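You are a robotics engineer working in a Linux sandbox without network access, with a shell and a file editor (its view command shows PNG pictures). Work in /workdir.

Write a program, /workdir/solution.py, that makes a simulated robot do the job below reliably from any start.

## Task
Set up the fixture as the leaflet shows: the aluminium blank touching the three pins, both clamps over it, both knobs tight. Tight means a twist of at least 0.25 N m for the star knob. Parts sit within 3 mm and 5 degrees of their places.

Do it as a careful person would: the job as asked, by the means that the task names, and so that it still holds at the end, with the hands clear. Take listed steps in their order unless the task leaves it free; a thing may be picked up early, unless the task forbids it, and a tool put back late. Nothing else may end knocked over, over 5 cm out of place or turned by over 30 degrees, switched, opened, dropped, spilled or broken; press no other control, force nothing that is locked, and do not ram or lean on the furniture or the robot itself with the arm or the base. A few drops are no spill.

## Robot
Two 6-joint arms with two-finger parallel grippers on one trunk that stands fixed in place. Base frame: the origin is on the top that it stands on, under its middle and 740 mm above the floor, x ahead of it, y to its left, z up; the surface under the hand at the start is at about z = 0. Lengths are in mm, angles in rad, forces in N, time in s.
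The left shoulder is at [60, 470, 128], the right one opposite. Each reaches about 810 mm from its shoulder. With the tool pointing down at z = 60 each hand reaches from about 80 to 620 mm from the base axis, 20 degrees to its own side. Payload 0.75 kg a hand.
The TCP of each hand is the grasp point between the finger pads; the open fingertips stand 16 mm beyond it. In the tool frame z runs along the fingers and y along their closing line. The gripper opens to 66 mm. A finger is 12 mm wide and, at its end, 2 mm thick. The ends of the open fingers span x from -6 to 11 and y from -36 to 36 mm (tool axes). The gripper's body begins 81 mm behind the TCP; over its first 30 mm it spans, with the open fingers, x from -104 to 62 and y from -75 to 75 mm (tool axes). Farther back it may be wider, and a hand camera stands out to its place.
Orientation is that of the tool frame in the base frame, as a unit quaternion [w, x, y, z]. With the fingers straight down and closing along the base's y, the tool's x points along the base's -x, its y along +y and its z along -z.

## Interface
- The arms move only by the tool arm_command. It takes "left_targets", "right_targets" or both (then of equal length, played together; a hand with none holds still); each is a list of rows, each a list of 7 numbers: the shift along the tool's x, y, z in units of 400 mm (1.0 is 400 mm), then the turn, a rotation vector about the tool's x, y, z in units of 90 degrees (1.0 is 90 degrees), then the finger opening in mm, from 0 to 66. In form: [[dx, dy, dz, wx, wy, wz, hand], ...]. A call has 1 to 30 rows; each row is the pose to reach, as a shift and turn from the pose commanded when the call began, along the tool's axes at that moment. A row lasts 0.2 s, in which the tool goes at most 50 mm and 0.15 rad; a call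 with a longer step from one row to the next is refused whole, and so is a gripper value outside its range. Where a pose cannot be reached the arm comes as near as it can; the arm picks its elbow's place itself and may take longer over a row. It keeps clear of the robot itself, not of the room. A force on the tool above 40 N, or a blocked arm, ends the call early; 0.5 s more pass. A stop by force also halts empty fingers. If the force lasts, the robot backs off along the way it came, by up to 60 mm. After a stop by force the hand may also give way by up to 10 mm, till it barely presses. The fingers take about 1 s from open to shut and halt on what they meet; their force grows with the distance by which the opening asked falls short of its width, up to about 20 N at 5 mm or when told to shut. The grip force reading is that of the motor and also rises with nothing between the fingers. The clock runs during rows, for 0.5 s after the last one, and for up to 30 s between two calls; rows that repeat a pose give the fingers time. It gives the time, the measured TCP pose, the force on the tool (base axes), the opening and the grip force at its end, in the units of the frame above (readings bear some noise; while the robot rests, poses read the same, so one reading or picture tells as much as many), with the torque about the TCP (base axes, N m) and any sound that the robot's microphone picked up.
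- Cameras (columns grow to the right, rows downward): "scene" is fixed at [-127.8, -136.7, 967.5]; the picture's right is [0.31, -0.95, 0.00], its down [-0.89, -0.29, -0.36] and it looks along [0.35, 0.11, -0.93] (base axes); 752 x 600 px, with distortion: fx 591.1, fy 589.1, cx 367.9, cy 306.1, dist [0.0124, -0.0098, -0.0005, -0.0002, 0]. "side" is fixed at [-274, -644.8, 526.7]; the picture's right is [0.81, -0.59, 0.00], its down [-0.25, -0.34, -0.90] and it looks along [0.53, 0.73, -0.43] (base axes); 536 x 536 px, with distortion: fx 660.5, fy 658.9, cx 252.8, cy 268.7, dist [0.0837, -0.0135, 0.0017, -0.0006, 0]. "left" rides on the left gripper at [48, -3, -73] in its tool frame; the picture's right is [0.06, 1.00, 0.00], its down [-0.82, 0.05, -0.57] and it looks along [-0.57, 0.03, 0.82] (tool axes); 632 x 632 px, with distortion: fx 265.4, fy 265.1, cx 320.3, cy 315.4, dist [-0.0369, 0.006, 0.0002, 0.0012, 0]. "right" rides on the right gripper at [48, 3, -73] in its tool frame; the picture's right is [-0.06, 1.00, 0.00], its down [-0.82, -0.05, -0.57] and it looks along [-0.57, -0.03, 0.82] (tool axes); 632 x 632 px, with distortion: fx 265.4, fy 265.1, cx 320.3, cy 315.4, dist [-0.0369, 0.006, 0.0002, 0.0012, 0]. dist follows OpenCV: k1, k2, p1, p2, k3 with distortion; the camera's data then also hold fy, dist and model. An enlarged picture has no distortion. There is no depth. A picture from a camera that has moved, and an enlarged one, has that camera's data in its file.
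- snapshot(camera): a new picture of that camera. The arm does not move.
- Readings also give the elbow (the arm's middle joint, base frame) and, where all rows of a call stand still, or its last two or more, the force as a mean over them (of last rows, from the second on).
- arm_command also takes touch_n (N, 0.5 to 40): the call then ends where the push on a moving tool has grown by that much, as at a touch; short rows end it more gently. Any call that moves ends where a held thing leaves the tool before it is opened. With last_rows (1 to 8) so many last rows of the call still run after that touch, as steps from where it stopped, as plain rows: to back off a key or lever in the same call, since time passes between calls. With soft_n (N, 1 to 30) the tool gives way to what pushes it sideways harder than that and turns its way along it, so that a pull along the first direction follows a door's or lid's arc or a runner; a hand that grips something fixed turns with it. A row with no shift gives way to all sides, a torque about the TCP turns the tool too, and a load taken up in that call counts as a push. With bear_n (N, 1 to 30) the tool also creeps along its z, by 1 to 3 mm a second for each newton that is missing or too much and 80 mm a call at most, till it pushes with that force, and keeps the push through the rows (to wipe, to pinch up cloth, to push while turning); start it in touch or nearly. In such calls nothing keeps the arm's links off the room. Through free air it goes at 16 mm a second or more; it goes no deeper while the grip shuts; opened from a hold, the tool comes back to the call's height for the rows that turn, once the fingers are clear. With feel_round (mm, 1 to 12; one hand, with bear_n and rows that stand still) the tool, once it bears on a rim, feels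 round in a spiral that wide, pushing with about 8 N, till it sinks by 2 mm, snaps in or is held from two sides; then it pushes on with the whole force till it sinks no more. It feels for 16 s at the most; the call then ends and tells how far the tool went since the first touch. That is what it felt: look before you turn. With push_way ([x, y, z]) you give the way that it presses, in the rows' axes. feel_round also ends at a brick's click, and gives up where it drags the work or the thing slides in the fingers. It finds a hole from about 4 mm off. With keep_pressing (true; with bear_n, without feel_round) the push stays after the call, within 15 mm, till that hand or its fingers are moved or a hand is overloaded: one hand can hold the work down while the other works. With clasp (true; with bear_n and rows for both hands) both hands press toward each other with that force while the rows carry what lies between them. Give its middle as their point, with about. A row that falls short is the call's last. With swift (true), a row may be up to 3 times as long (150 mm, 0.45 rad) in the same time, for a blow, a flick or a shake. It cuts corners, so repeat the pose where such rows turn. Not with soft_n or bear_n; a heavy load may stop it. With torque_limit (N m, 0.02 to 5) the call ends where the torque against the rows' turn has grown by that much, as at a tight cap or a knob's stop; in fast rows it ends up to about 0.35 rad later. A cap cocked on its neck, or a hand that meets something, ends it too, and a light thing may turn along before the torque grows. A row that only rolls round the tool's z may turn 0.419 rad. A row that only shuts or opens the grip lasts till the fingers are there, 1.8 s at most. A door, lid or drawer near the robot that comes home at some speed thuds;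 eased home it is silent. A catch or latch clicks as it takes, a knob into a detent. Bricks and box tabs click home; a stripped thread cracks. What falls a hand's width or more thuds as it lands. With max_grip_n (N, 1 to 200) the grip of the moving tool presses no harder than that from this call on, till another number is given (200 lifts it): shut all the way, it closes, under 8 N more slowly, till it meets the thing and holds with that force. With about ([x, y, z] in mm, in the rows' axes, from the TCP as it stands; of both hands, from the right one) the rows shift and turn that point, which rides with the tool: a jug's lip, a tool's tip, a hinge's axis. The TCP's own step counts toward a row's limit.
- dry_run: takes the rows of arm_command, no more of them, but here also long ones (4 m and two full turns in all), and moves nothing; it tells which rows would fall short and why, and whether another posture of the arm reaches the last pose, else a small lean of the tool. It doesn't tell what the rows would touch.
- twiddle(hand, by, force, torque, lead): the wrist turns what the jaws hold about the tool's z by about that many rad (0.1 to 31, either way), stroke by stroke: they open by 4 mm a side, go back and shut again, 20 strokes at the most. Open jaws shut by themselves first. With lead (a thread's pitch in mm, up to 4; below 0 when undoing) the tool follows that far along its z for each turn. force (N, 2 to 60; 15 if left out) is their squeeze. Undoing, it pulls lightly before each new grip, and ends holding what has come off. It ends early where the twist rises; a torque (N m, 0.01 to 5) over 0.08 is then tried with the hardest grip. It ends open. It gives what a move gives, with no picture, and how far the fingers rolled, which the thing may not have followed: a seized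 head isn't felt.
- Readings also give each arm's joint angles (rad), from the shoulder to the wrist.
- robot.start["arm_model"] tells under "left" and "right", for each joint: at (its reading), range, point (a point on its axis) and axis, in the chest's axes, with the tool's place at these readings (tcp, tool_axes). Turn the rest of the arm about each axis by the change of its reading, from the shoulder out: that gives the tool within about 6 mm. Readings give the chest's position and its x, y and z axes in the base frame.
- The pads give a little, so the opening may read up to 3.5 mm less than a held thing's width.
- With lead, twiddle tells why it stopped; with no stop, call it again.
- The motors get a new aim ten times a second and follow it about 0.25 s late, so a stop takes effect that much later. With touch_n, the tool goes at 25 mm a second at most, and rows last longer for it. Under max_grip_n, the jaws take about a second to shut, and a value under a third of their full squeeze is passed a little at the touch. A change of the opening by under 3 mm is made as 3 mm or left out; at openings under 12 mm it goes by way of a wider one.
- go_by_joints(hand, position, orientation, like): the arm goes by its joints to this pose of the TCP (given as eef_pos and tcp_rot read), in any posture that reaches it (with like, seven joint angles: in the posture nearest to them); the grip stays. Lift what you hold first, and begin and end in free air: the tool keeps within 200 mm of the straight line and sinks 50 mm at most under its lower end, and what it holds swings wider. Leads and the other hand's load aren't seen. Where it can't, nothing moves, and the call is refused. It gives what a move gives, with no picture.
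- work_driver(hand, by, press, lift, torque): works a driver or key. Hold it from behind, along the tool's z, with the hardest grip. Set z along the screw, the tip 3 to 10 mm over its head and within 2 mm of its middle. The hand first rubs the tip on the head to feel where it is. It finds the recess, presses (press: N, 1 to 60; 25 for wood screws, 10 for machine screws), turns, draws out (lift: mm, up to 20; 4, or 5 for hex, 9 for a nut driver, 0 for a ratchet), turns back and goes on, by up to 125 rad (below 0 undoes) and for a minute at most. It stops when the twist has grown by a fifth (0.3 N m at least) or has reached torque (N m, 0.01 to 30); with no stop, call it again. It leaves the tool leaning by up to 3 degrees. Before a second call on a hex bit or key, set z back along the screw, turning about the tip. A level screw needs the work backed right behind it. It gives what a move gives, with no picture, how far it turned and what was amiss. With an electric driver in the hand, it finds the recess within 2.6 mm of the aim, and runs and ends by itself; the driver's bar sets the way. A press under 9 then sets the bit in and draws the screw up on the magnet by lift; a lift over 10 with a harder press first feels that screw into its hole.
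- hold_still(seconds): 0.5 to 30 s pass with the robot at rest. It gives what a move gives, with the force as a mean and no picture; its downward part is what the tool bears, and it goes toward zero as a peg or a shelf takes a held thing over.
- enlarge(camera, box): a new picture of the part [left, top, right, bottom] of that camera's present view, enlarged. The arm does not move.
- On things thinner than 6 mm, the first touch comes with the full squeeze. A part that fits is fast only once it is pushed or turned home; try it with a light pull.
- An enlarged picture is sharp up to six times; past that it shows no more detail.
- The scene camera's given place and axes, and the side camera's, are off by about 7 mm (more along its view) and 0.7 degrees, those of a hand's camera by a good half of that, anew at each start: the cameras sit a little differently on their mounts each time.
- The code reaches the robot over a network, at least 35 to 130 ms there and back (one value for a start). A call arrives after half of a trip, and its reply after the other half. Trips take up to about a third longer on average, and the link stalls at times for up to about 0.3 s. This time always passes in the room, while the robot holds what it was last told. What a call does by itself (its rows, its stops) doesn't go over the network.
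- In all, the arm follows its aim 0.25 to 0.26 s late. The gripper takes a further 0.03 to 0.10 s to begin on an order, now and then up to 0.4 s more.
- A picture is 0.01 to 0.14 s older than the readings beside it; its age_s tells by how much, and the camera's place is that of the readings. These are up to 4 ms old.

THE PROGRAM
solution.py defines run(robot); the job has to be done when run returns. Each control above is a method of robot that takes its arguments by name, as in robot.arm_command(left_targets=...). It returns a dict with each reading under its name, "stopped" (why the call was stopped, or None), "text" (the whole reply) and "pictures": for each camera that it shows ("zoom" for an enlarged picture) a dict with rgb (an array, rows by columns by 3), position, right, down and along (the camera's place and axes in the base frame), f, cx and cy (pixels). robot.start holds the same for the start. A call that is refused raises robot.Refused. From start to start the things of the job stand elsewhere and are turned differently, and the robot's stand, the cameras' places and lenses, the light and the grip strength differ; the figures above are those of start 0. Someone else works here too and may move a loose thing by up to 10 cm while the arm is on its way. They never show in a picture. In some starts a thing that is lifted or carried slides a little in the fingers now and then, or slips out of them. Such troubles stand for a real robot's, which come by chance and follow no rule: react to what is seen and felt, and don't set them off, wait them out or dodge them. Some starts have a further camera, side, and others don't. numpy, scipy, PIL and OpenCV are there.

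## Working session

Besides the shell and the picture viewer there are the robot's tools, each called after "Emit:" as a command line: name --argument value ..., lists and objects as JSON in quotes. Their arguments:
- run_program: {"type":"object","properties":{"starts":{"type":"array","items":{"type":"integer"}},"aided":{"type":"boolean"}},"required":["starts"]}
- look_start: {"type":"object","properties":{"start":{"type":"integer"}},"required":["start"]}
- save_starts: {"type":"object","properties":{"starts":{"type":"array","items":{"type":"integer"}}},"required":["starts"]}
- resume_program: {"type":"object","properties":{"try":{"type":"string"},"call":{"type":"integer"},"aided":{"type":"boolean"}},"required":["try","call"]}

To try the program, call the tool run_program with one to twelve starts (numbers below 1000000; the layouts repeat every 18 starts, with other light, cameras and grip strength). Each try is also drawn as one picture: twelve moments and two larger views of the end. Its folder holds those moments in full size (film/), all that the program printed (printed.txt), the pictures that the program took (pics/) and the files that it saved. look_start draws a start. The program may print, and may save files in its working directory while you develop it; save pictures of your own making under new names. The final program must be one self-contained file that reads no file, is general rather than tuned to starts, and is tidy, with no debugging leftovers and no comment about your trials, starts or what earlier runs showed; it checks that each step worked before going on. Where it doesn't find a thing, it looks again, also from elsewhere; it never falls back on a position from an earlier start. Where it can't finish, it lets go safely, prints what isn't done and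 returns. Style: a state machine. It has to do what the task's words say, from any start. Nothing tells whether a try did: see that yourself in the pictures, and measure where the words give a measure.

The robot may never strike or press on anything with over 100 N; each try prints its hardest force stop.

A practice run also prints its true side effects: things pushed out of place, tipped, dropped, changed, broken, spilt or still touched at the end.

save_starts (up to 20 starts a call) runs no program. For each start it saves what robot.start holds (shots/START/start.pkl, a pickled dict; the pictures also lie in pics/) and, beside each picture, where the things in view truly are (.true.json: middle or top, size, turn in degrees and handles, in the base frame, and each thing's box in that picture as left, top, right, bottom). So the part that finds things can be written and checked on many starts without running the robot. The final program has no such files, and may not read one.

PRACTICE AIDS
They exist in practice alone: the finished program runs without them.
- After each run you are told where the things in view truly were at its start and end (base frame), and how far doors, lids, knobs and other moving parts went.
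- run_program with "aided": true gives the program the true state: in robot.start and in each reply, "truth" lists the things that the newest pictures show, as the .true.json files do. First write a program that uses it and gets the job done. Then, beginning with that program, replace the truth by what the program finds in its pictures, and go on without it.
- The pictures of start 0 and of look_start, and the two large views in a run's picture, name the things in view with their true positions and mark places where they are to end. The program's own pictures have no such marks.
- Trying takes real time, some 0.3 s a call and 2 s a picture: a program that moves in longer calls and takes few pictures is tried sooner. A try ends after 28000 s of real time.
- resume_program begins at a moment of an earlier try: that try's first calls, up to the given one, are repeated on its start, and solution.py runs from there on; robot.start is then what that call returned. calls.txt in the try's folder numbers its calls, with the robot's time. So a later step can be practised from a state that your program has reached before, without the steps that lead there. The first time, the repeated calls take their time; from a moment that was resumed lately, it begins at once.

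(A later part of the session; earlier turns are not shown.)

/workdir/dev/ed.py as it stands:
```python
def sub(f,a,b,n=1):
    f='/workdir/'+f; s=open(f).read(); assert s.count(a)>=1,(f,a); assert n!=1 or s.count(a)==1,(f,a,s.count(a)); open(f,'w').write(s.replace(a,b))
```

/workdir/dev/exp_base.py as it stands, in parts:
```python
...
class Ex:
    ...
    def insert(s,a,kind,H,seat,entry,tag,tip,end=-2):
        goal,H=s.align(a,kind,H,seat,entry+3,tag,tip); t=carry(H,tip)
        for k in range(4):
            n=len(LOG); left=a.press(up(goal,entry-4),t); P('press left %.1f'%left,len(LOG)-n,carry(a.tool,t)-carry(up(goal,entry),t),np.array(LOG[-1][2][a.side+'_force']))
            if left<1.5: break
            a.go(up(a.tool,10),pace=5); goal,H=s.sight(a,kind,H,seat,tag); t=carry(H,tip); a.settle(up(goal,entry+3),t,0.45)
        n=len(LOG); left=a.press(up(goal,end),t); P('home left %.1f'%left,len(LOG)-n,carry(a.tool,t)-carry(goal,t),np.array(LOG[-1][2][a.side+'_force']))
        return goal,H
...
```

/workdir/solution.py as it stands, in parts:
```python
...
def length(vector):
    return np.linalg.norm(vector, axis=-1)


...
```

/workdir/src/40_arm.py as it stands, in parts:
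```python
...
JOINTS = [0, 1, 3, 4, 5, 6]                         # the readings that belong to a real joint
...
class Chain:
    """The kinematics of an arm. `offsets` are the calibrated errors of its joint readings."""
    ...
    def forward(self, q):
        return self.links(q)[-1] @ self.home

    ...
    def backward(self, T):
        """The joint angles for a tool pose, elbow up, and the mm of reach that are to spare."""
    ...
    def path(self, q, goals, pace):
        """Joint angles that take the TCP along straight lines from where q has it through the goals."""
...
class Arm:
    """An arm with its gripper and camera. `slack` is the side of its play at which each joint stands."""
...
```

```bash
cd /workdir && cat src/65_plan.py src/60_terrain.py
```

```text
# ---------------------------------------------------------------- planning

MOST_TILT = 66 * DEG
RELAY_COST = 5.0                                    # of putting a part down to take it anew
SPOTS = np.array(list(itertools.product(range(110, 471, 20), range(-380, 381, 20))), float)
GRIPPER_POINTS = GRIPPER.frame(10)


@functools.cache
def hand_points(opening):
    """Points on the fingers and the gripper, and the distance that each is to keep beyond the bare minimum."""
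    points = np.r_[fingers(opening).frame(4), GRIPPER_POINTS]
    return points, np.where(points[:, 2] < -55, 8.0, 0.0)


def lowest(T, opening):
    """The height of the hand's lowest point, with the tool at T."""
    return (hand_points(opening)[0] @ T[2, :3]).min() + T[2, 3]


def leaning(T, opening):
    """The cost of the tool's lean; infinite if it is too much, or takes the hand down to the table."""
    points, margins = hand_points(opening)
    tilt = angle_between(T[:3, 2], -Z)
    if tilt > MOST_TILT or (points @ T[2, :3] + T[2, 3] - margins).min() < 0:
        return math.inf
    return 1.2 * (tilt / (30 * DEG)) ** 2


def crowding(clearance):
    return 10 * math.exp(-clearance / 2.5) if clearance > 0 else 10 - max(2 * clearance, 0.2 * clearance - 8)


def stretch(arm, places):
    """A rough cost of working at these places with the arm."""
    distance = length(places - arm.chain.shoulder[:2])
    return np.exp((distance - 560) / 30) + np.exp((230 - distance) / 30)


class Planner:
    """Chooses poses and ways for the hands by their costs."""

    def __init__(self, arms, rig, terrain):
        self.arms, self.rig, self.terrain = arms, rig, terrain

    def floor(self, place):
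        on_plate = (np.abs(carry(inverse(self.rig.plate), place)[:2]) < PLATE_HALF).all()
        return PLATE_HEIGHT if on_plate else 0.0

    def effort(self, arm, T, opening, rise=35.0):
        """How awkward it is to come down to the tool pose from `rise` above it; infinite if it cannot be."""
        lean = leaning(T, opening)
        if lean == math.inf:
            return math.inf
        q, spare = arm.chain.backward(up(T, rise))
        if spare < 5 or arm.chain.room(q) < 0.12 or q[4] < 0.25:
            return math.inf
        points, margins = hand_points(opening)
        points = carry(T, points)
        firm, loose = ((Terrain.clearance(maps, points) - margins).min()
                       for maps in (self.terrain.firm, self.terrain.loose))
        if firm < -2:
            return math.inf
        return (lean + crowding(loose) + 10 * (firm < 0) + 2 * math.exp(-spare / 25)
                + 3 * math.exp((170 - length(arm.chain.outward(T))) / 30) + 0.3 * (q[5] / 2.5) ** 4)

    def viewpoint(self, arm, place, distance, roll):
        """A tool pose from which the camera looks down on the place, with about that roll."""
        aside = unit(np.cross(place - arm.chain.shoulder, Z))
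        rotations = [turn(aside * tilt * DEG) @ down(yaw * DEG)
                     for tilt in (0, 15, 30, -15, -30) for yaw in range(0, 360, 20)]
        poses = [pose(place - rotation @ [30, 0, distance], rotation) for rotation in rotations]
        costs = [self.effort(arm, T, OPEN, 0) + 0.5 * abs(arm.chain.backward(T)[0][5] - roll) for T in poses]
        return next((T for _, T in cheapest(costs, poses)[:8] if arm.reaches(T)), None)

    def seats(self, arm, step, grip, held):
        """The step's seats that the arm can take the part to, as (cost, seat), the best first."""
        costs, plate = [], self.rig.plate
        for seat in step.seats:
            T = plate @ seat @ inverse(held)
            facing = T[:3, 0] @ (plate[:3, 3] - T[:3, 3]) / 80
            costs.append(self.effort(arm, T, grip.release, 60) + 0.3 * (1 - facing))
        return cheapest(costs, step.seats)

    def seat_costs(self, step):
        """The cost of seating the part, for each arm and each grip that can."""
        return {(arm, grip): cost for arm in self.arms for grip in step.kind.grips if grip.seats
                for cost, _ in self.seats(arm, step, grip, grip.held)[:1]}

    def stances(self, find, spin, grip):
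        """The ways to put the part down that the grip allows, as (cost of what is left to do, (rest, stance))."""
        kind, now = find.kind, find.kind.turnovers[find.rest]
        stances = {rest: stance @ spin if rest == find.rest else stance for rest, stance in kind.rests.items()
                   if rest == find.rest or kind.turnovers[rest] < now}
        costs = [3 * RELAY_COST * kind.turnovers[rest] + leaning(up(stance @ inverse(grip.held), 3), grip.release)
                 for rest, stance in stances.items()]
        return cheapest(costs, stances.items())

    def askew(self, step, rest, T, receiver):
        """The cost of the way that a part put down at T faces. What is to come up next should face the arm."""
        kind = step.kind
        if kind.turnovers[rest] < 1:
            return 0.2 * abs(wrap(yaw_of(T) - yaw_of(self.rig.plate @ step.seats[0]), 2 * math.pi / len(step.seats)))
        ahead = next(other for other in kind.rests if kind.turnovers[other] == kind.turnovers[rest] - 1)
        top = T[:2, :3] @ kind.rests[ahead][2, :3]
        return 2 * angle_between(top, receiver.chain.shoulder[:2] - T[:2, 3])

    def put_down(self, arm, step, grip, held, stances, receiver):
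        """A free place on the table for the part, handy for the receiver; None if there is none."""
        merits = (np.maximum(step.kind.radius + 35 - self.terrain.space[cells(SPOTS)], 0) / 6
                  + stretch(receiver, SPOTS) + stretch(arm, SPOTS) / 4 + length(SPOTS - arm.tool[:2, 3]) / 500)
        spots = [k for k in np.argsort(merits) if self.terrain.space[cells(SPOTS[k])] > step.kind.radius + 8][:16]
        for _, (rest, stance) in stances:
            places = [(k, level(*SPOTS[k], 0, yaw * DEG) @ stance) for k in spots for yaw in range(0, 360, 30)]
            costs = [merits[k] + self.effort(arm, up(T @ inverse(held), 3), grip.release)
                     + self.askew(step, rest, T, receiver) for k, T in places]
            for _, (_, T) in cheapest(costs, places)[:4]:
                if arm.reaches(T @ inverse(held)):
                    return T
        return None

    def grasp(self, step, find, shunned):
        """The best way to take the part, to its seat or else to a better place; None if there is none."""
        seating = self.seat_costs(step)
        if not seating:
            return None
        (seater, _), least = min(seating.items(), key=lambda item: item[1])
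        ways, costs, floor, turns_over = [], [], self.floor(find.place), find.kind.turnovers[find.rest] >= 1
        for grip, spin in itertools.product(find.kind.grips, find.kind.spins):
            _, slant, steepness = (find.pose @ spin)[2, :3] @ grip.held[:3, :3].T
            if abs(slant) > 0.4 or -steepness < math.cos(MOST_TILT):
                continue
            stances = self.stances(find, spin, grip)
            for arm, opening in itertools.product(self.arms, (grip.opening, grip.release)):
                plan = Plan(arm, grip, opening, find.pose @ spin, floor, stances, arm if turns_over else seater)
                cost = (self.effort(arm, plan.goal, opening) + grip.cost + 2 * (opening < grip.opening)
                        + 10 * slant ** 2 + 4 * sum(map(plan.like, shunned)))
                ways += [(plan, [])] + [(plan, [stance]) for stance in stances]
                costs += [cost + seating.get((arm, grip), math.inf)]
                costs += [cost + RELAY_COST + least + left for left, _ in stances]
        for _, (plan, stance) in cheapest(costs, ways)[:40]:
            arm, grip, plan.direct = plan.arm, plan.grip, not stance
            if arm.reaches(plan.goal) and (
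                    plan.direct or self.put_down(arm, step, grip, grip.held, stance, plan.receiver) is not None):
                return plan
        return None

    def free_rolls(self, arm, T):
        """The least and the most roll that the hand can turn to from the tool pose."""
        q, ends = arm.chain.backward(T)[0], []
        for step in (-0.1, 0.1):
            roll = q[5]
            while self.effort(arm, arm.chain.forward(np.r_[q[:5], roll + step]), SCREWING.opening, 0) < math.inf:
                roll += step
            ends.append(roll)
        return ends

    def route(self, arm, goal, load):
        """The poses that lead to the goal as low and as straight as is clear. `load`: points of what is held."""
        points, margins = hand_points(arm.opening or 30.0)
        points, margins = np.r_[points, load], np.r_[margins, np.zeros(len(load))]
        start, chain, best = arm.tool, arm.chain, (math.inf, None)
        middle = unit((start[:3, 3] + goal[:3, 3]) / 2 * [1, 1, 0] - chain.shoulder * [1, 1, 0] + 60 * X)
        for detour, height in itertools.product((False, True), (0, 75, 100, 130, 170, 220)):
            poses = [self.raised(arm, start, height), self.raised(arm, goal, height), goal]
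            if detour:
                hub = chain.backward(pose(chain.shoulder * [1, 1, 0] + 330 * middle + max(height, 130) * Z, down(0)))[0]
                poses[1:1] = [chain.forward(np.r_[hub[:5], chain.backward(T)[0][5]]) for T in poses[:2]]
            harm = 0.0
            for q in chain.path(arm.q, poses, 25.0):
                T = chain.forward(q)
                placed = carry(T, points)
                clearance = (np.minimum(Terrain.clearance(self.terrain.loose, placed), placed[:, 2]) - margins).min()
                harm += (max(10 - clearance, 0) ** 2 + 3000 * max(0.05 - chain.room(q), 0)
                         + 2 * max(160 - length(chain.outward(T)), 0))
            best = min(best, (harm + 0.1 * height + 30 * detour, poses), key=lambda way: way[0])
            if harm < 1:
                break
        return best[1]

    @staticmethod
    def raised(arm, T, height):
        """The pose lifted to that height, and drawn in as far as it takes to reach it."""
        if height > T[2, 3]:
            T = up(T, height - T[2, 3])
            T = shifted(T, -1.2 * max(6 - arm.chain.backward(T)[1], 0) * unit(arm.chain.outward(T)))
        return T


class Plan:
    """A way to take a part. `goal` is the tool's pose; unless `direct`, the part is put down on the way."""

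    def __init__(self, arm, grip, opening, part, floor, stances, receiver):
        self.arm, self.grip, self.opening = arm, grip, opening
        self.direct, self.stances, self.receiver = True, stances, receiver
        self.aim(part, floor)

    def aim(self, part, floor):
        """Sets the goal, a little higher if the fingertips would touch the floor."""
        self.part, goal = part, part @ inverse(self.grip.held)
        self.goal = up(goal, min(max(floor + 2.5 - lowest(goal, self.opening), 0), 5))

    def follow(self, find, floor):
        """Keeps the grip, for the part as it is seen now."""
        self.aim(min((find.pose @ spin for spin in find.kind.spins),
                     key=lambda T: length(step_between(self.part, T)[3:])), floor)

    def like(self, other):
        step = step_between(self.goal, other.goal)
        return self.arm is other.arm and length(step[:3]) < 25 and length(step[3:]) < 25 * DEG


def cheapest(costs, things):
    """The things of finite cost, as (cost, thing), the cheapest first."""
    return sorted(((cost, thing) for cost, thing in zip(costs, things) if cost < math.inf), key=lambda pair: pair[0])
# ---------------------------------------------------------------- what is in the way

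CELL = 2.0
MAP_CORNER = np.array([-160.0, -720.0])
MAP_PLACES = np.stack(np.meshgrid(np.arange(470), np.arange(720), indexing="ij"), -1) * CELL + MAP_CORNER
CLUTTER_HEIGHT = 38.0                               # assumed for whatever is not the bare table
LEAFLET_ZONE, LEAFLET_SLOPE, LEAFLET_HEIGHT = 400.0, 2.0, 270.0
POST = ((55, 45), (46, 70), (34, 110), (26, 600))   # the radius and height of each tier
ARM_BASE = ((105, 20), (65, 80), (48, 170))
RADII = np.array([-4, -2, 0, 2, 4, 7, 10, 15, 22])  # the clearances that are told apart
NOTHING = -100.0


def disc(radius):
    size = 2 * round(radius / CELL) + 1
    return cv2.getStructuringElement(cv2.MORPH_ELLIPSE, (size, size))


def grown(heights, radius):
    return (cv2.dilate if radius > 0 else cv2.erode)(heights, disc(abs(radius)))


def cells(points):
    index = np.round((np.asarray(points)[..., :2] - MAP_CORNER) / CELL).astype(int)
    return tuple(np.moveaxis(np.clip(index, 0, np.array(MAP_PLACES.shape[:2]) - 1), -1, 0))


class Terrain:
    """Height maps of the table: `firm` has what is known, `loose` also whatever was not seen to be bare."""

    def __init__(self, arms):
        self.clutter = np.ones(MAP_PLACES.shape[:2], bool)
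        self.robot = np.full(self.clutter.shape, NOTHING, np.float32)
        for centre, tiers in [(np.zeros(2), POST)] + [(arm.chain.shoulder[:2], ARM_BASE) for arm in arms]:
            for radius, height in tiers:
                self.robot[length(MAP_PLACES - centre) < radius] = height
        self.build([])

    def see(self, view, known, around=None):
        """Clears what shows as bare table or as a known solid. Around a place, a close view also adds clutter."""
        bare = is_table(*view.tones)
        for solid, T in known:
            bare |= cv2.dilate(view.silhouette(solid, T), disc(5 * view.scale(T[:3, 3]))) > 0
        shown = np.where(view.hidden > 0, 0, np.where(bare, 1, 2)).astype(np.uint8)
        places = np.dstack([MAP_PLACES, np.zeros(self.clutter.shape)])
        pixels = np.clip(view.project(places), -1e4, 1e4).astype(np.float32)
        shown = cv2.remap(shown, pixels, None, cv2.INTER_NEAREST)
        shown[unit(view.camera[:3, 3] - places)[..., 2] < 0.55] = 0
        if around is not None:
            shown[length(MAP_PLACES - around[:2]) > 90] = 0
            self.clutter |= cv2.morphologyEx((shown == 2).astype(np.uint8), cv2.MORPH_OPEN, disc(2)) > 0
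        self.clutter &= shown != 1

    def build(self, known):
        """Makes the maps, with a copy grown by each of the radii. Broad clutter at the back is a leaflet."""
        clutter = cv2.morphologyEx(self.clutter.astype(np.uint8), cv2.MORPH_OPEN, disc(2))
        back = clutter * (MAP_PLACES[..., 0] > LEAFLET_ZONE)
        self.leaflets = cv2.morphologyEx(back, cv2.MORPH_OPEN, np.ones((65, 65), np.uint8)) > 0
        rise = np.minimum(np.cumsum(self.leaflets, 0) * CELL * LEAFLET_SLOPE + 20, LEAFLET_HEIGHT)
        firm = np.maximum(self.robot, np.where(self.leaflets, rise, NOTHING)).astype(np.float32)
        for corners in (carry(T, piece) for solid, T in known for piece in solid.pieces):
            hull = cv2.convexHull(np.stack(cells(corners)[::-1], -1).astype(np.int32))
            firm = np.maximum(firm, cv2.fillConvexPoly(np.full_like(firm, NOTHING), hull, corners[:, 2].max()))
        loose = np.maximum(firm, np.where(clutter & ~self.leaflets, CLUTTER_HEIGHT, NOTHING)).astype(np.float32)
        self.firm, self.loose = (np.array([grown(heights, radius) for radius in RADII]) for heights in (firm, loose))
        self.space = CELL * cv2.distanceTransform((loose < 0).astype(np.uint8), cv2.DIST_L2, 5)

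    def height(self, place):
        return self.firm[RADII == 0][0][cells(place)]

    @staticmethod
    def clearance(maps, points):
        """How far each point is from anything on the maps; below 0, how deep it is in it."""
        return np.minimum(RADII[:, None], points[:, 2] - maps[(slice(None), *cells(points))]).max(0)
```

```bash
cd /workdir && cat dev/brief.py; cat dev/trace.py; ls runs/019_start5; cat runs/019_start5/out.txt | tail -40
```

```text
# python3 dev/brief.py RUNPREFIX : one paragraph per start
import sys,glob,re
for d in sorted(glob.glob('/workdir/runs/%s*'%sys.argv[1]),key=lambda d:int(re.findall(r'start(\d+)',d)[0])):
    L=open(d+'/out.txt').read().split('\n'); n=int(re.findall(r'start(\d+)',d)[0]); print('##',d.split('/')[-1],'layout',n%18,L[-2],'|',open(d+'/printed.txt').read().strip().replace('\n','; ')[:150])
    step=''; last=None; shown=0
    for l in L:
        m=re.match(r'\[(\d+)\] == (\w+) (.*) (left|right) t=',l)
        if m: step=m.group(3)
        if '!!' in l or 'SHORT' in l or ' dry ' in l or l.endswith(' False') and 'seated' in l or l.endswith(' None') or ' plan ' in l and 'relay' in l or 'Error' in l or (m and m.group(2)=='SURVEY' and m.group(1)!='0'):
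            if 'fingers' in l and '!!' not in l or 'put down' in l: continue
            key=re.sub(r'[\d.\-\[\] ]','',l)[:25]
            if key!=last and shown<int(sys.argv[2] if len(sys.argv)>2 else 10): print('   ',step[:14],'|',re.sub(r'  +',' ',l)[:125]); shown+=1
            last=key
# ---- development tracing
import pickle, time as _time, traceback as _tb
np.set_printoptions(precision=1,suppress=True,linewidth=200)
LOG=[]; REPLAY=None; KEEP=True
def P(*a):
    with open('out.txt','a') as f: print('[%d]'%(len(LOG)-1),*a,file=f)
def deg(s): s=np.array(s,float); s[3:]/=DEG; return s
def _pack(r):
    if not r.get('pictures'): return r
    return {**r,'pictures':{k:{**p,'rgb':cv2.imencode('.png',np.asarray(p['rgb']))[1].tobytes()} for k,p in r['pictures'].items()}}
def _unpack(r):
    if not r.get('pictures'): return r
    return {**r,'pictures':{k:{**p,'rgb':cv2.imdecode(np.frombuffer(p['rgb'],np.uint8),1)} for k,p in r['pictures'].items()}}
class Rec:
    def __init__(s,r):
        s._r=r; s.Refused=r.Refused
        if not LOG: s.start=r.start; LOG.append(('start',{},_pack(s.start)))
    def __getattr__(s,n):
        def g(**kw):
            try: r=getattr(s._r,n)(**kw)
            except s.Refused as e: LOG.append(('refused',kw,{})); raise
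            LOG.append((n,kw,_pack(r) if n=='snapshot' else {**r,'pictures':{}}))
            if n=='snapshot':
                for p in r['pictures'].values(): p['_t']=len(LOG)-1
            if r.get('stopped'): P('STOPPED',r['stopped'][:110])
            if n=='dry_run' and 'fall short' in r['text']: P('dry',r['text'][:150].replace('\n',' '))
            if n=='arm_command' and 'out of reach' in r['text']: P('SHORT',r['text'][r['text'].index('out of reach'):][:160].replace('\n',' '))
            return r
        return g
import io, zlib
CHECKS=[]
class _Out(pickle.Pickler):
    def persistent_id(s,o):
        if isinstance(o,type) and globals().get(o.__name__) is o and o.__name__!='Rotation': return ('name',o.__name__)
        if isinstance(o,Rec): return ('robot',0)
        if isinstance(o,Kind): return ('name',NAMES[o].upper())
        if isinstance(o,Step): return ('step',STEPS.index(o))
        if isinstance(o,dict) and '_t' in o: return ('pic',o['_t'])
        if isinstance(o,np.ndarray) and o.dtype==np.float32 and o.size>1e5: return ('none',0)
class _In(pickle.Unpickler):
    def persistent_load(s,p):
        k,v=p
        if k=='pic': return {**list(_unpack(LOG[v][2])['pictures'].values())[0],'_t':v}
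        return globals()[v] if k=='name' else s.robot if k=='robot' else STEPS[v] if k=='step' else None
def checkpoint(job,name):
    f=io.BytesIO(); _Out(f).dump({**job.__dict__,'trouble':None}); CHECKS.append((len(LOG)-1,name,zlib.compress(f.getvalue(),1)))
def restore(robot,folder,call,name=None):
    LOG[:]=pickle.load(open('/workdir/runs/%s/log.pkl'%folder,'rb'))[:call+1]
    _,name,data=[c for c in pickle.load(open('/workdir/runs/%s/checks.pkl'%folder,'rb')) if c[0]==call and name in (None,c[1])][0]
    rec=Rec(robot); rec.start=_unpack(LOG[0][2]); job=Job(rec)
    u=_In(io.BytesIO(zlib.decompress(data))); u.robot=rec; job.__dict__.update(u.load())
    job.terrain.robot=Terrain(job.arms).robot
    if job.rig.plate is not None: job.terrain.build(job.fixture())
    def first(): del job.survey; return State[name.upper()]
    job.survey=first
    return job
NAMES={PIN:'pin',BLANK:'blank',CLAMP:'clamp',KNOB:'knob',PLATE:'plate'}
def note(view,items,name,zoom=1.3):
    im=(255*(view.rgb[:,:,::-1]/255)**0.75).astype(np.uint8)
    im=cv2.resize(im,None,fx=zoom,fy=zoom,interpolation=cv2.INTER_CUBIC)
    for k,T in items:
        for p in (view.project(carry(T,outline(view,k,T)[0]))+0.5)*zoom-0.5:
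            if np.abs(p).max()<5000: cv2.circle(im,tuple(np.int32(p*16)),11,(0,255,0),-1,cv2.LINE_AA,4)
    cv2.imwrite('n%04d_%s.jpg'%(len(LOG)-1,name),im[:int(im.shape[0]*0.7)])
def wrap_method(cls,name,after):
    f=getattr(cls,name)
    def g(self,*a,**k):
        n=len(LOG); r=f(self,*a,**k); after(self,r,len(LOG)-n,*a,**k); return r
    setattr(cls,name,g)
def _state(name):
    f=getattr(Job,name)
    def g(self):
        t=[l[2]['time_s'] for l in LOG[-30:] if 'time_s' in l[2]]
        P('==',name.upper(),self.step.name if self.step else '',self.arm.side,'t=%d'%(t[-1] if t else 0))
        checkpoint(self,name)
        try: return f(self)
        except Exception as e: P('!!',type(e).__name__,str(e)[:150]); raise
    setattr(Job,name,g)
for _s in State:
    if _s is not State.DONE: _state(_s.name.lower())
def _parts(self,r,n,shot,kind,near=None,within=None):
    P(' parts',NAMES[kind],[(f.rest,*np.round(f.place).astype(int).tolist(),round(float(f.score),2),'P'*(f.sigma is PROPPED)) for f in r if f.score>0.4][:4])
    if near is not None: note(shot.view(),[(kind,f.pose) for f in r[:2]],'find')
    VIEWS.append(dict(call=len(LOG)-1,shot=_shot(shot),kind=NAMES[kind],near=near,within=within,plate=self.rig.plate,done={s.name:T for s,T in self.done.items()}))
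VIEWS=[]
def _shot(shot): return dict(index=shot.picture['_t'],side=shot.arm.side,tool=shot.tool,mount=shot.arm.mount,width=shot.width)
wrap_method(Job,'loose_parts',_parts)
_fit=fit; FITS=[]
def fit(view,kind,start,*a,**k):
    r=_fit(view,kind,start,*a,**k); FITS.append((view,kind,start,r)); del FITS[:-30]; return r
def _load(self,r,n,shot):
    view,kind,start,seen=[f for f in FITS if f[3].pose is self.held][-1]
    P(' load %.2f'%seen.score,deg(step_between(start,seen.pose)),'vs plan',deg(step_between(self.plan.grip.held,seen.pose)),'w',shot.width); note(view,[(kind,seen.pose)],'load')
wrap_method(Job,'sight_load',_load)
def _seated(self,r,n,shot,step,seat):
    view,kind,start,seen=max(FITS[-6:],key=lambda f:f[3].matched()) if step.kind is KNOB else FITS[-1]
    P(' seated',step.name,'%.2f'%seen.score,'share %.2f'%coloured_share(view,kind,seen.pose,is_red if kind is KNOB else kind.shade),deg(step_between(start,seen.pose)),'z %.1f'%(r[2,3] if r is not None else 0),None if r is None else step.sits_well(seat,r)); note(view,[(kind,seen.pose)],'seated_'+NAMES[kind])
wrap_method(Job,'sight_seated',_seated)
_sp=Rig.see_plate
def _see_plate(self,arm,seen):
    P(' plate %.2f'%seen.score,seen.count,deg(step_between(self.plate,seen.pose)) if self.plate is not None else seen.pose[:3,3]); _sp(self,arm,seen)
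Rig.see_plate=_see_plate
wrap_method(Job,'sight_plate',lambda self,r,n,*a:r is None and P(' no plate'))
wrap_method(Rig,'see_fingers',lambda self,r,n,*a:P(' fingers',r))
wrap_method(Arm,'press',lambda self,r,n,goal,tip=PINCH,**k:P(' press',n,carry(self.tool,tip)-carry(goal,tip),'strain %.1f'%self.strain,'F',self.force))
wrap_method(Arm,'settle',lambda self,r,n,goal,tip=PINCH,within=0:P(' settle',n,carry(self.tool,tip)-carry(goal,tip)))
wrap_method(Arm,'roll',lambda self,r,n,angle,**k:P(' roll %.2f -> %.2f twist %.2f w %.1f'%(angle,self.q[5],self.twist,self.width),self.force))
def _plan(self,r,n,*a):
    global LASTFIND; LASTFIND=a[1]
    if r: P(' plan',r.arm.side,'direct' if r.direct else 'relay','w',r.grip.width,'o',r.opening,'c',r.grip.cost,'tilt %d'%(angle_between(r.goal[:3,2],-Z)/DEG),'at',r.goal[:3,3],'q',r.arm.chain.backward(r.goal)[0],'effort %.1f'%self.effort(r.arm,r.goal,r.opening))
wrap_method(Planner,'grasp',_plan)
wrap_method(Planner,'put_down',lambda self,r,n,*a:P(' put down',None if r is None else (r[:3,3],r[2,:3])))
def _map(self,r,n):
    t=self.terrain; cv2.imwrite('map%04d.png'%len(LOG),np.dstack([np.clip(t.firm[2]+40,0,255),np.clip(t.loose[2]+40,0,255),np.clip(t.loose[2]+40,0,255)])[::-1,::-1].astype(np.uint8))
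wrap_method(Job,'map_survey',_map)
def run(robot):
    global JOB
    t0=_time.process_time()
    try: JOB=restore(robot,*REPLAY) if REPLAY else Job(Rec(robot)); JOB.run()
    except Exception: P(_tb.format_exc())
    P('cpu %.0f'%(_time.process_time()-t0)); pickle.dump(LOG,open('log.pkl','wb')); pickle.dump(VIEWS,open('views.pkl','wb')); pickle.dump(CHECKS,open('checks.pkl','wb'))
calls.txt
checks.pkl
film
film.png
log.pkl
out.txt
pics
printed.txt
solution.py
views.pkl
[0] == SURVEY  left t=0
[3]  fingers True
[3]  no plate
[5]  fingers True
[5]  no plate
[7]  fingers True
[7]  no plate
[8] !! Refused row 4 steps farther than a row can; nothing moved
[8] == RECOVER  left t=9
[10] !! Refused row 1 steps farther than a row can; nothing moved
[10] == RECOVER  left t=11
[12] !! Refused row 1 steps farther than a row can; nothing moved
[12] == RECOVER  left t=12
[14] !! Refused row 1 steps farther than a row can; nothing moved
[14] == RECOVER  left t=13
[16] !! Refused row 1 steps farther than a row can; nothing moved
[16] == RECOVER  left t=15
[18] !! Refused row 1 steps farther than a row can; nothing moved
[18] == RECOVER  left t=16
[20] !! Refused row 1 steps farther than a row can; nothing moved
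[20] == RECOVER  left t=17
[22] !! Refused row 1 steps farther than a row can; nothing moved
[22] == RECOVER  left t=18
[24] !! Refused row 1 steps farther than a row can; nothing moved
[24] == RECOVER  left t=20
[26] !! Refused row 1 steps farther than a row can; nothing moved
[26] == RECOVER  left t=21
[28] !! Refused row 1 steps farther than a row can; nothing moved
[28] == RECOVER  left t=22
[30] !! Refused row 1 steps farther than a row can; nothing moved
[30] == RECOVER  left t=23
[32] !! Refused row 1 steps farther than a row can; nothing moved
[32] == RECOVER  left t=25
[34] !! Refused row 1 steps farther than a row can; nothing moved
[34] == RECOVER  left t=26
[36] !! Refused row 1 steps farther than a row can; nothing moved
[36] == GIVE_UP  left t=27
[38] !! Refused row 1 steps farther than a row can; nothing moved
[38] cpu 2
```

```bash
cd /workdir && cat src/40_arm.py
```

```text
# ---------------------------------------------------------------- the arms

JOINTS = [0, 1, 3, 4, 5, 6]                         # the readings that belong to a real joint
PLAY = np.array([3.3, 2.8, 2.0, 1.5, 0.8, 3.0]) / 1000      # most of what friction keeps an unloaded joint back
STILL = np.array([0.7, 0.5, 0.7, 2.0, 1.0, 4.0]) / 1000     # smaller turns are left out
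SAG = 3.8e-5                                        # how far a joint gives, for each mm of its lever to the wrist
FAST, CAREFUL, SLOW = 40.0, 12.0, 2.5               # paces, in mm a row


class Trouble(Exception):
    """Something did not go as planned."""


class Stopped(Trouble):
    """A move was cut short."""


class Chain:
    """The kinematics of an arm. `offsets` are the calibrated errors of its joint readings."""

    def __init__(self, start, side):
        model = start["arm_model"][side]
        chest = pose(start["chest position"], np.array(start["chest axes"]).T)
        self.zero, self.limits = np.array(model["at"])[JOINTS], np.array(model["range"])[JOINTS]
        self.points = carry(chest, np.array(model["point"])[JOINTS])
        self.axes = unit(np.array(model["axis"])[JOINTS] @ chest[:3, :3].T)
        self.home = chest @ pose(model["tcp"], Rotation.from_matrix(np.array(model["tool_axes"]).T).as_matrix())
        if self.axes[5] @ self.home[:3, 2] < 0:     # on both arms, count the roll about the tool's z
            self.axes[5], self.zero[5], self.limits[5] = -self.axes[5], -self.zero[5], -self.limits[5, ::-1]
        self.shoulder, elbow, self.wrist = self.points[[1, 2, 4]]
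        self.upper, self.fore = elbow - self.shoulder, self.wrist - elbow
        self.offsets = np.zeros(6)

    def links(self, q):
        """How each link has moved from where the model has it."""
        frames = [np.eye(4)]
        for point, axis, angle in zip(self.points, self.axes, q + self.offsets - self.zero):
            rotation = turn(axis * angle)
            frames.append(frames[-1] @ pose(point - rotation @ point, rotation))
        return frames[1:]

    def forward(self, q):
        return self.links(q)[-1] @ self.home

    def twists(self, q, point):
        """The step that each joint's turn gives to a pose at that point, as columns."""
        links = self.links(q)
        axes = np.array([T[:3, :3] @ axis for T, axis in zip(links, self.axes)])
        points = np.array([carry(T, p) for T, p in zip(links, self.points)])
        return np.c_[np.cross(axes, point - points), axes].T

    def backward(self, T):
        """The joint angles for a tool pose, elbow up, and the mm of reach that are to spare."""
        change = T @ inverse(self.home)
        out = carry(change, self.wrist) - self.shoulder
        upper, fore, axes = length(self.upper), length(self.fore), self.axes
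        bend = math.acos(np.clip((out @ out - upper ** 2 - fore ** 2) / (2 * upper * fore), -1, 0.999))
        angles = np.zeros(6)
        angles[0] = angle_about(axes[0], self.upper + self.fore, out)
        angles[2] = bend - angle_about(axes[2], self.upper, self.fore)
        base, elbow = turn(axes[0] * angles[0]), turn(axes[2] * angles[2])
        angles[1] = angle_about(axes[1], self.upper + elbow @ self.fore, base.T @ out)
        rest = (base @ turn(axes[1] * angles[1]) @ elbow).T @ change[:3, :3]
        angles[4] = angle_between(axes[3], rest @ axes[5]) - angle_between(axes[3], axes[5])
        pitch = turn(axes[4] * angles[4])
        angles[3] = angle_about(axes[3], pitch @ axes[5], rest @ axes[5])
        angles[5] = angle_about(axes[5], axes[4], (turn(axes[3] * angles[3]) @ pitch).T @ rest @ axes[4])
        return wrap(angles + self.zero - self.offsets), upper + fore - length(out)

    def room(self, q):
        """The least angle that any joint is from its stop."""
        return min((q - self.limits[:, 0]).min(), (self.limits[:, 1] - q).min())

    def outward(self, T):
        """The level way from the shoulder to the wrist, with the tool at T."""
        return (carry(T @ inverse(self.home), self.wrist) - self.shoulder) * [1, 1, 0]

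    def path(self, q, goals, pace):
        """Joint angles that take the TCP along straight lines from where q has it through the goals."""
        path = [q]
        for goal in goals:
            q = path[-1]
            start, end = self.forward(q), self.backward(goal)[0]
            shift = goal[:3, 3] - start[:3, 3]
            count = math.ceil(max(length(shift) / pace, np.abs(end - q).max() / min(0.11, pace / 50), 1))
            for share in np.arange(1, count + 1) / count:
                between = q + share * (end - q)
                step = self.backward(pose(start[:3, 3] + share * shift, self.forward(between)[:3, :3]))[0]
                path.append(between + wrap(step - between))
        return path[1:]


class Arm:
    """An arm with its gripper and camera. `slack` is the side of its play at which each joint stands."""

    def __init__(self, robot, side):
        self.robot, self.side, self.chain = robot, side, Chain(robot.start, side)
        self.slack, self.opening, self.strain = np.zeros(6), OPEN, 0.0
        self.read(robot.start)
        self.mount = inverse(self.tool) @ stated_camera(robot.start["pictures"][side])
        self.sign = np.sign(self.chain.shoulder[1])
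        self.parking = pose(self.chain.shoulder * [1, 1, 0] + [220, 0, 280], down(0))

    def read(self, reply):
        w, x, y, z = reply[self.side + "_tcp_rot"]
        read = pose(reply[self.side + "_eef_pos"], Rotation.from_quat([x, y, z, w]).as_matrix())
        self.q = self.chain.backward(read)[0] + self.chain.offsets
        self.width, self.force = reply[self.side + "_grip_width"], np.array(reply[self.side + "_force"])
        self.twist = reply[self.side + "_moment"][2]

    @property
    def tool(self):
        return self.chain.forward(self.q)

    def go(self, *goals, pace=FAST):
        """Moves along straight lines through the goals."""
        self.follow(self.chain.path(self.q, goals, pace))

    def aim(self, goal, tip):
        """The goal for a tip that rides with the tool, with a turn too small to matter left out."""
        if length(step_between(self.tool, goal)[3:]) > 0.7 * DEG:
            return goal
        return shifted(self.tool, carry(goal, tip) - carry(self.tool, tip))

    def settle(self, goal, tip=PINCH, within=0.5):
        """Creeps up on the goal until the tip is there, to a finer measure sideways than in height."""
        for slack in within * np.array([1, 1, 1, 1.2, 1.4, 1.6, 1.8, 2.0]):
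            miss = step_between(self.tool, self.aim(goal, tip))
            if length(miss[:2]) < slack and abs(miss[2]) < 2.5 * slack and length(miss[3:]) < 2 * slack * DEG:
                break
            self.go(self.aim(goal, tip), pace=CAREFUL)

    def press(self, goal, tip=PINCH, lag=6.0):
        """Lowers the tip to the goal in short steps, till it is there or bears on something.

        The arm gives like a spring, so it bears the harder the more it lags. Returns the height that is left.
        """
        def left():
            return (carry(self.tool, tip) - carry(goal, tip))[2]

        self.strain, free = 0.0, math.inf
        for _ in range(40):
            before = left()
            if before < 0.5 or self.strain > lag + 4 or (self.strain >= lag and self.force[2] - free > 0.8 * lag):
                break
            step = min(4.0, max(before, 1.5), max(lag + 1 - self.strain, 1.5))
            self.go(self.aim(up(goal, before - step), tip), pace=SLOW)
            self.strain, free = max(0.0, self.strain + step - 1.25 * (before - left())), min(free, self.force[2], 3)
        return left()

    def ease(self):
        """Takes back most of the lag that `press` has left, without moving."""
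        if self.strain > 2:
            self.send([self.q] + [self.chain.backward(up(self.tool, self.strain - 1))[0]] * 2)
        self.strain = 0.0

    def roll(self, angle, pace=0.4, **options):
        """Turns the last joint alone."""
        way = math.copysign(1, angle)
        angle += (way - self.slack[5]) * PLAY[5]
        self.slack[5] = way
        shares = np.linspace(0, 1, math.ceil(abs(angle) / pace) + 1)
        self.send([self.q + np.eye(6)[5] * angle * share for share in [*shares, 1]], **options)

    def follow(self, path):
        """Runs through joint angles, with each command ahead of its joint by the sag and the play."""
        way = np.where(np.abs(np.array(path) - self.q).max(0) > STILL, self.slack, 0)
        reached, commands = self.q, [self.command(self.q, self.slack)]
        for q in path:
            moving = np.abs(q - reached) > STILL
            way, reached = np.where(moving, np.sign(q - reached), way), np.where(moving, q, reached)
            command = self.command(reached, way)
            step = step_between(self.chain.forward(commands[-1]), self.chain.forward(command))
            count = math.ceil(max(length(step[:3]) / 47, length(step[3:]) / 0.14, 1))
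            commands += list(np.linspace(commands[-1], command, count + 1)[1:])
        commands += [commands[-1]] * 2
        self.slack = way
        for first in range(0, len(commands) - 1, 30):
            self.send(commands[first:first + 31])

    def command(self, q, slack):
        sag = SAG * self.chain.twists(q, carry(self.chain.links(q)[3], self.chain.wrist))[2]
        return q + sag + slack * (PLAY + 0.28 * np.abs(sag))

    def rows(self, commands):
        """The rows that lead from the first of these joint angles through the others."""
        poses = [self.chain.forward(q - self.chain.offsets) for q in commands]
        rows, last = [], np.zeros(3)
        for step in (inverse(poses[0]) @ T for T in poses[1:]):
            vector = turn_vector(step[:3, :3])
            last = min(vector, vector - 2 * math.pi * unit(vector), key=lambda other: length(other - last))
            rows.append(np.r_[step[:3, 3] / 400, last / (90 * DEG), self.opening].tolist())
        return {self.side + "_targets": rows}

    def send(self, commands, **options):
        reply = self.robot.arm_command(**self.rows(commands), **options)
        self.read(reply)
        if reply["stopped"]:
            self.slack, self.strain = np.zeros(6), 0.0
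            raise Stopped(reply["stopped"])

    def reaches(self, goal):
        """Whether the robot itself agrees that the tool can come down to the goal, once the other arm is parked."""
        over, there = (self.chain.backward(T)[0] for T in (up(goal, 30), goal))
        text = self.robot.dry_run(**self.rows([*np.linspace(self.q, over, 7), there]))["text"]
        return "fall short" not in text or "the other arm" in text

    def grip(self, opening):
        self.opening = float(opening)
        self.send([self.q] * 4)


class Shot:
    """A hand camera's picture with the readings it was taken at, so that it follows later calibration."""

    def __init__(self, arm):
        self.arm, self.q, self.width = arm, arm.q, arm.width
        self.picture = arm.robot.snapshot(camera=arm.side)["pictures"][arm.side]

    @property
    def tool(self):
        return self.arm.chain.forward(self.q)

    def view(self, covers=(), margin=0.8):
        """The view, with the fingers and the given solids hidden."""
        view = View(self.picture, self.tool @ self.arm.mount)
        for solid, T in [(fingers(self.width), self.tool), *covers]:
            view.hide(solid, T, margin)
        return view
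```

```bash
cd /workdir && python3 - <<'E'
import pickle, numpy as np
np.set_printoptions(precision=3,suppress=True,linewidth=200)
L=pickle.load(open('runs/019_start5/log.pkl','rb'))
for i in (6,8,9,10):
    n,kw,r=L[i]
    print(i,n,r.get('left_joint angles'),r.get('left_eef_pos'))
    for k,v in kw.items():
        if 'targets' in k: print(np.array(v)[:8]*[400,400,400,1.571,1.571,1.571,1])
print(L[0][2]['arm_model']['left'])
print(L[0][2]['arm_model']['right'])
E
cat src/10_geometry.py | head -90
```

```text
6 arm_command [1.037, 0.023, 0.0, 1.936, -0.656, 0.583, 1.421] [354.8, 103.5, 169.5]
[[-12.85  -15.552   0.139   0.073  -0.095  -0.011  66.   ]
 [-25.252 -31.012  -2.404   0.148  -0.187  -0.021  66.   ]
 [-36.92  -46.205  -7.568   0.225  -0.279  -0.03   66.   ]
 [-47.579 -60.953 -15.255   0.304  -0.368  -0.038  66.   ]
 [-56.974 -75.077 -25.324   0.386  -0.455  -0.044  66.   ]
 [-64.868 -88.4   -37.602   0.469  -0.54   -0.049  66.   ]
 [-44.46  -85.504 -25.06    0.426  -0.511  -0.029  66.   ]
 [-24.427 -81.163 -12.282   0.381  -0.484  -0.01   66.   ]]
8 refused None None
[[  21.818   16.691   -1.73    -0.08     0.106   -0.028   66.   ]
 [  48.053   24.88    -6.905   -0.122    0.235   -0.056   66.   ]
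 [  75.874   23.596  -15.397   -0.122    0.377   -0.084   66.   ]
 [ 102.278   12.8    -27.058   -0.076    0.523   -0.111   66.   ]
 [ 124.385   -6.613  -41.712    0.016    0.66    -0.138   66.   ]
 [ 139.718  -32.898  -59.151    0.151    0.778   -0.163   66.   ]
 [ 146.45   -63.622  -79.127    0.325    0.867   -0.187   66.   ]
 [ 143.579  -95.904 -101.341    0.532    0.917   -0.209   66.   ]]
9 arm_command [1.037, 0.023, 0.0, 1.936, -0.656, 0.583, 1.421] [354.7, 103.6, 169.4]
[[ 0.  0.  0.  0.  0.  0. 66.]
 [ 0.  0.  0.  0.  0.  0. 66.]
 [ 0.  0.  0.  0.  0.  0. 66.]]
10 refused None None
[[ 18.024  21.005  -1.519  -0.086   0.101   0.316  66.   ]
 [ 28.238  46.691  -6.422  -0.177   0.2     0.629  66.   ]
 [ 29.588  74.55  -14.559  -0.275   0.302   0.938  66.   ]
 [ 21.83  101.863 -25.773  -0.383   0.407   1.238  66.   ]
 [  5.559 125.954 -39.898  -0.505   0.519   1.524  66.   ]
 [-17.846 144.434 -56.756  -0.644   0.641   1.792  66.   ]
 [-46.344 155.429 -76.144  -0.804   0.775   2.034  66.   ]
 [-77.417 157.749 -97.821  -0.99    0.925   2.24   66.   ]]
{'at': [1.06151, 0.36722, 0.0, 0.90949, 0.00157, 1.8874, 1.05592], 'range': [[-3.05433, 3.05433], [-1.81514, 1.22173], [0.0, 0.0], [0.03491, 3.10669], [-3.05433, 3.05433], [-1.8326, 2.19911], [-3.05433, 3.05433]], 'point': [[60.0, 470.0, -48.0], [60.0, 470.0, 0.0], [60.0, 470.0, 0.0], [139.6, 327.4, 258.7], [232.9, 160.3, 316.7], [279.6, 76.8, 345.7], [278.3, 78.7, 240.9]], 'axis': [[0.0, 0.0, -1.0], [0.8731, 0.4875, 0.0], [0.0, 0.0, 0.0], [0.8731, 0.4875, 0.0], [-0.4666, 0.8356, -0.29], [0.8733, 0.4871, -0.0016], [0.0123, -0.0188, 0.9997]], 'slides': [False, False, False, False, False, False, False], 'tcp': [277.2, 80.5, 146.0], 'tool_axes': [[-0.9999, 0.0052, 0.0116], [0.0054, 0.9998, 0.0187], [-0.0115, 0.0188, -0.9998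]]}
{'at': [0.00611, -0.06091, 0.0, 1.52088, -0.00175, 1.70082, 0.00384], 'range': [[-3.05433, 3.05433], [-1.81514, 1.22173], [0.0, 0.0], [0.03491, 3.10669], [-3.05433, 3.05433], [-1.8326, 2.19911], [-3.05433, 3.05433]], 'point': [[60.0, -470.0, -48.0], [60.0, -470.0, 0.0], [60.0, -470.0, 0.0], [101.2, -469.7, 303.1], [299.9, -468.5, 325.2], [399.3, -467.9, 336.3], [397.3, -468.1, 231.5]], 'axis': [[0.0, 0.0, 1.0], [-0.0062, 1.0, 0.0], [0.0, 0.0, 0.0], [-0.0062, 1.0, 0.0], [0.9939, 0.0062, 0.1106], [-0.006, 1.0, -0.0017], [-0.0193, -0.0018, -0.9998]], 'slides': [False, False, False, False, False, False, False], 'tcp': [395.6, -468.3, 136.6], 'tool_axes': [[-0.9998, -0.0013, 0.0185], [-0.0013, 1.0, -0.0018], [-0.0185, -0.0018, -0.9998]]}
# ---------------------------------------------------------------- geometry
# Poses are 4 x 4 matrices; lengths are in mm, angles in rad.

X, Y, Z = np.eye(3)
DEG = math.pi / 180


def turn(vector):
    """The rotation matrix of a rotation vector."""
    return cv2.Rodrigues(np.asarray(vector, float))[0]


def turn_vector(matrix):
    return Rotation.from_matrix(matrix).as_rotvec()


def pose(place=(0, 0, 0), rotation=np.eye(3)):
    result = np.eye(4)
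    result[:3, :3], result[:3, 3] = rotation, place
    return result


def level(x, y, z, yaw):
    return pose((x, y, z), turn(Z * yaw))


def inverse(T):
    return pose(-T[:3, :3].T @ T[:3, 3], T[:3, :3].T)


def carry(T, points):
    return np.asarray(points, float) @ T[:3, :3].T + T[:3, 3]


def moved(T, step):
    """T shifted by step[:3] and turned about its own origin by step[3:], both in the outer axes."""
    return pose(T[:3, 3] + step[:3], turn(step[3:]) @ T[:3, :3])


def shifted(T, shift):
    return pose(T[:3, 3] + shift, T[:3, :3])


def up(T, height):
    return shifted(T, Z * height)


def down(yaw):
    """The rotation of a tool that points straight down. At yaw 0 its camera is on the robot's side."""
    return turn(Z * yaw) @ np.diag([-1.0, 1, -1])


def spins(count):
    return [level(0, 0, 0, k * 2 * math.pi / count) for k in range(count)]


def step_between(A, B):
    """The step with moved(A, step) == B."""
    return np.r_[B[:3, 3] - A[:3, 3], turn_vector(B[:3, :3] @ A[:3, :3].T)]


def yaw_of(T):
    return math.atan2(T[1, 0] - T[0, 1], T[0, 0] + T[1, 1])


def wrap(angle, period=2 * math.pi):
    return (angle + period / 2) % period - period / 2


def length(vector):
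    return np.linalg.norm(vector, axis=-1)


def unit(vector):
    return vector / (length(vector)[..., None] + 1e-12)


def angle_between(a, b):
    return math.acos(np.clip(unit(a) @ unit(b), -1, 1))


def angle_about(axis, a, b):
    """The turn about the axis that takes direction a towards direction b."""
    return math.atan2(axis @ np.cross(a, b), a @ b - (a @ axis) * (b @ axis))


def swing(a, b):
    """The least rotation that takes direction a to direction b."""
    return turn(unit(np.cross(a, b)) * angle_between(a, b))
```

```bash
cd /workdir && cat dev/ed.py && python3 - <<'E'
import sys; sys.path.insert(0,'dev')
from ed import sub
sub('src/40_arm.py','''        if self.axes[5] @ self.home[:3, 2] < 0:     # on both arms, count the roll about the tool's z
            self.axes[5], self.zero[5], self.limits[5] = -self.axes[5], -self.zero[5], -self.limits[5, ::-1]
        self.shoulder, elbow, self.wrist = self.points[[1, 2, 4]]
        self.upper, self.fore = elbow - self.shoulder, self.wrist - elbow
''','''        self.shoulder, elbow, self.wrist = self.points[[1, 2, 4]]
        self.upper, self.fore = elbow - self.shoulder, self.wrist - elbow
        for k, outward in ((3, self.fore), (5, self.home[:3, 2])):      # both arms are to roll the same way round
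            if self.axes[k] @ outward < 0:
                self.axes[k], self.zero[k], self.limits[k] = -self.axes[k], -self.zero[k], -self.limits[k, ::-1]
''')
E
dev/build.sh dev/trace.py; cat > tmp/tk.py <<'E'
import sys,pickle; sys.path.insert(0,'/workdir')
from solution import *
np.set_printoptions(precision=3,suppress=True)
for n in (0,5,7):
    st=pickle.load(open('/workdir/shots/%d/start.pkl'%n,'rb'))
    for side in ('left','right'):
        c=Chain(st,side); rng=np.random.default_rng(0); worst=0
        for _ in range(200):
            q=np.array([rng.uniform(-1,1),rng.uniform(-.5,.5),rng.uniform(.6,2),rng.uniform(-1,1),rng.uniform(.4,2),rng.uniform(-3,3)])
            worst=max(worst,np.abs(c.backward(c.forward(q))[0]-q).max())
        a=Arm(type('R',(),{'start':st}),side)
        print(n,side,'worst',round(worst,4),a.q,np.array(st[side+'_joint angles'])[JOINTS])
E
python3 tmp/tk.py; grep -n "q\[3\]\|offsets\|q\[5\]" src/55_rig.py
```

```text
def sub(f,a,b,n=1):
    f='/workdir/'+f; s=open(f).read(); assert s.count(a)>=1,(f,a); assert n!=1 or s.count(a)==1,(f,a,s.count(a)); open(f,'w').write(s.replace(a,b))
0 left worst 3.1394 [ 0.88   0.18   1.151  0.     1.831 -0.875] [0.88  0.182 1.15  0.    1.831 0.876]
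0 right worst 3.1398 [0.888 0.205 1.161 0.001 1.794 0.879] [0.887 0.204 1.162 0.002 1.794 0.878]
5 left worst 3.1413 [ 1.062  0.367  0.91  -0.002  1.887 -1.056] [1.061 0.367 0.909 0.002 1.887 1.056]
5 right worst 3.1426 [ 0.006 -0.061  1.52  -0.002  1.703  0.003] [ 0.007 -0.061  1.52  -0.002  1.702  0.003]
7 left worst 3.1412 [ 0.889  0.205  1.242 -0.001  1.716 -0.882] [0.888 0.204 1.241 0.002 1.717 0.883]
7 right worst 3.139 [ 0.941  0.451  0.991 -0.     1.725  0.93 ] [0.941 0.45  0.991 0.    1.724 0.93 ]
17:    """A Kalman filter over the joint offsets and camera mounts of both arms and the plate's pose."""
38:        for arm, (offsets, step) in zip(self.arms, change[:24].reshape(2, 2, 6)):
39:            arm.chain.offsets += offsets
```

```bash
cd /workdir && cat > tmp/tk.py <<'E'
import sys,pickle; sys.path.insert(0,'/workdir')
from solution import *
np.set_printoptions(precision=3,suppress=True)
for n in (0,5,7):
    st=pickle.load(open('/workdir/shots/%d/start.pkl'%n,'rb'))
    for side in ('left','right'):
        c=Chain(st,side); rng=np.random.default_rng(0); bad=[]
        for _ in range(200):
            q=np.array([rng.uniform(-1,1),rng.uniform(-.5,.5),rng.uniform(.6,2),rng.uniform(-1,1),rng.uniform(.4,2),rng.uniform(-3,3)])
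            e=np.abs(c.backward(c.forward(q))[0]-q).max()
            if e>0.01: bad.append((q,c.backward(c.forward(q))[0],length(c.outward(c.forward(q)))))
        print(n,side,len(bad),bad[:1])
E
python3 tmp/tk.py
```

```text
0 left 1 [(array([ 0.9  , -0.469,  0.693, -0.944,  1.466, -1.679]), array([-2.239, -0.414,  0.693,  2.182,  1.761, -2.086]), np.float64(16.26810376160806))]
0 right 1 [(array([ 0.9  , -0.469,  0.693, -0.944,  1.466, -1.679]), array([-2.239, -0.415,  0.693,  2.178,  1.76 , -2.087]), np.float64(16.175847032298275))]
5 left 1 [(array([ 0.9  , -0.469,  0.693, -0.944,  1.466, -1.679]), array([-2.241, -0.414,  0.693,  2.18 ,  1.76 , -2.087]), np.float64(16.334937663863222))]
5 right 1 [(array([ 0.9  , -0.469,  0.693, -0.944,  1.466, -1.679]), array([-2.242, -0.414,  0.692,  2.181,  1.76 , -2.086]), np.float64(16.298171029634076))]
7 left 1 [(array([ 0.9  , -0.469,  0.693, -0.944,  1.466, -1.679]), array([-2.241, -0.415,  0.693,  2.18 ,  1.76 , -2.087]), np.float64(16.235287675770664))]
7 right 1 [(array([ 0.9  , -0.469,  0.693, -0.944,  1.466, -1.679]), array([-2.239, -0.414,  0.693,  2.177,  1.76 , -2.087]), np.float64(16.319599868860735))]
```

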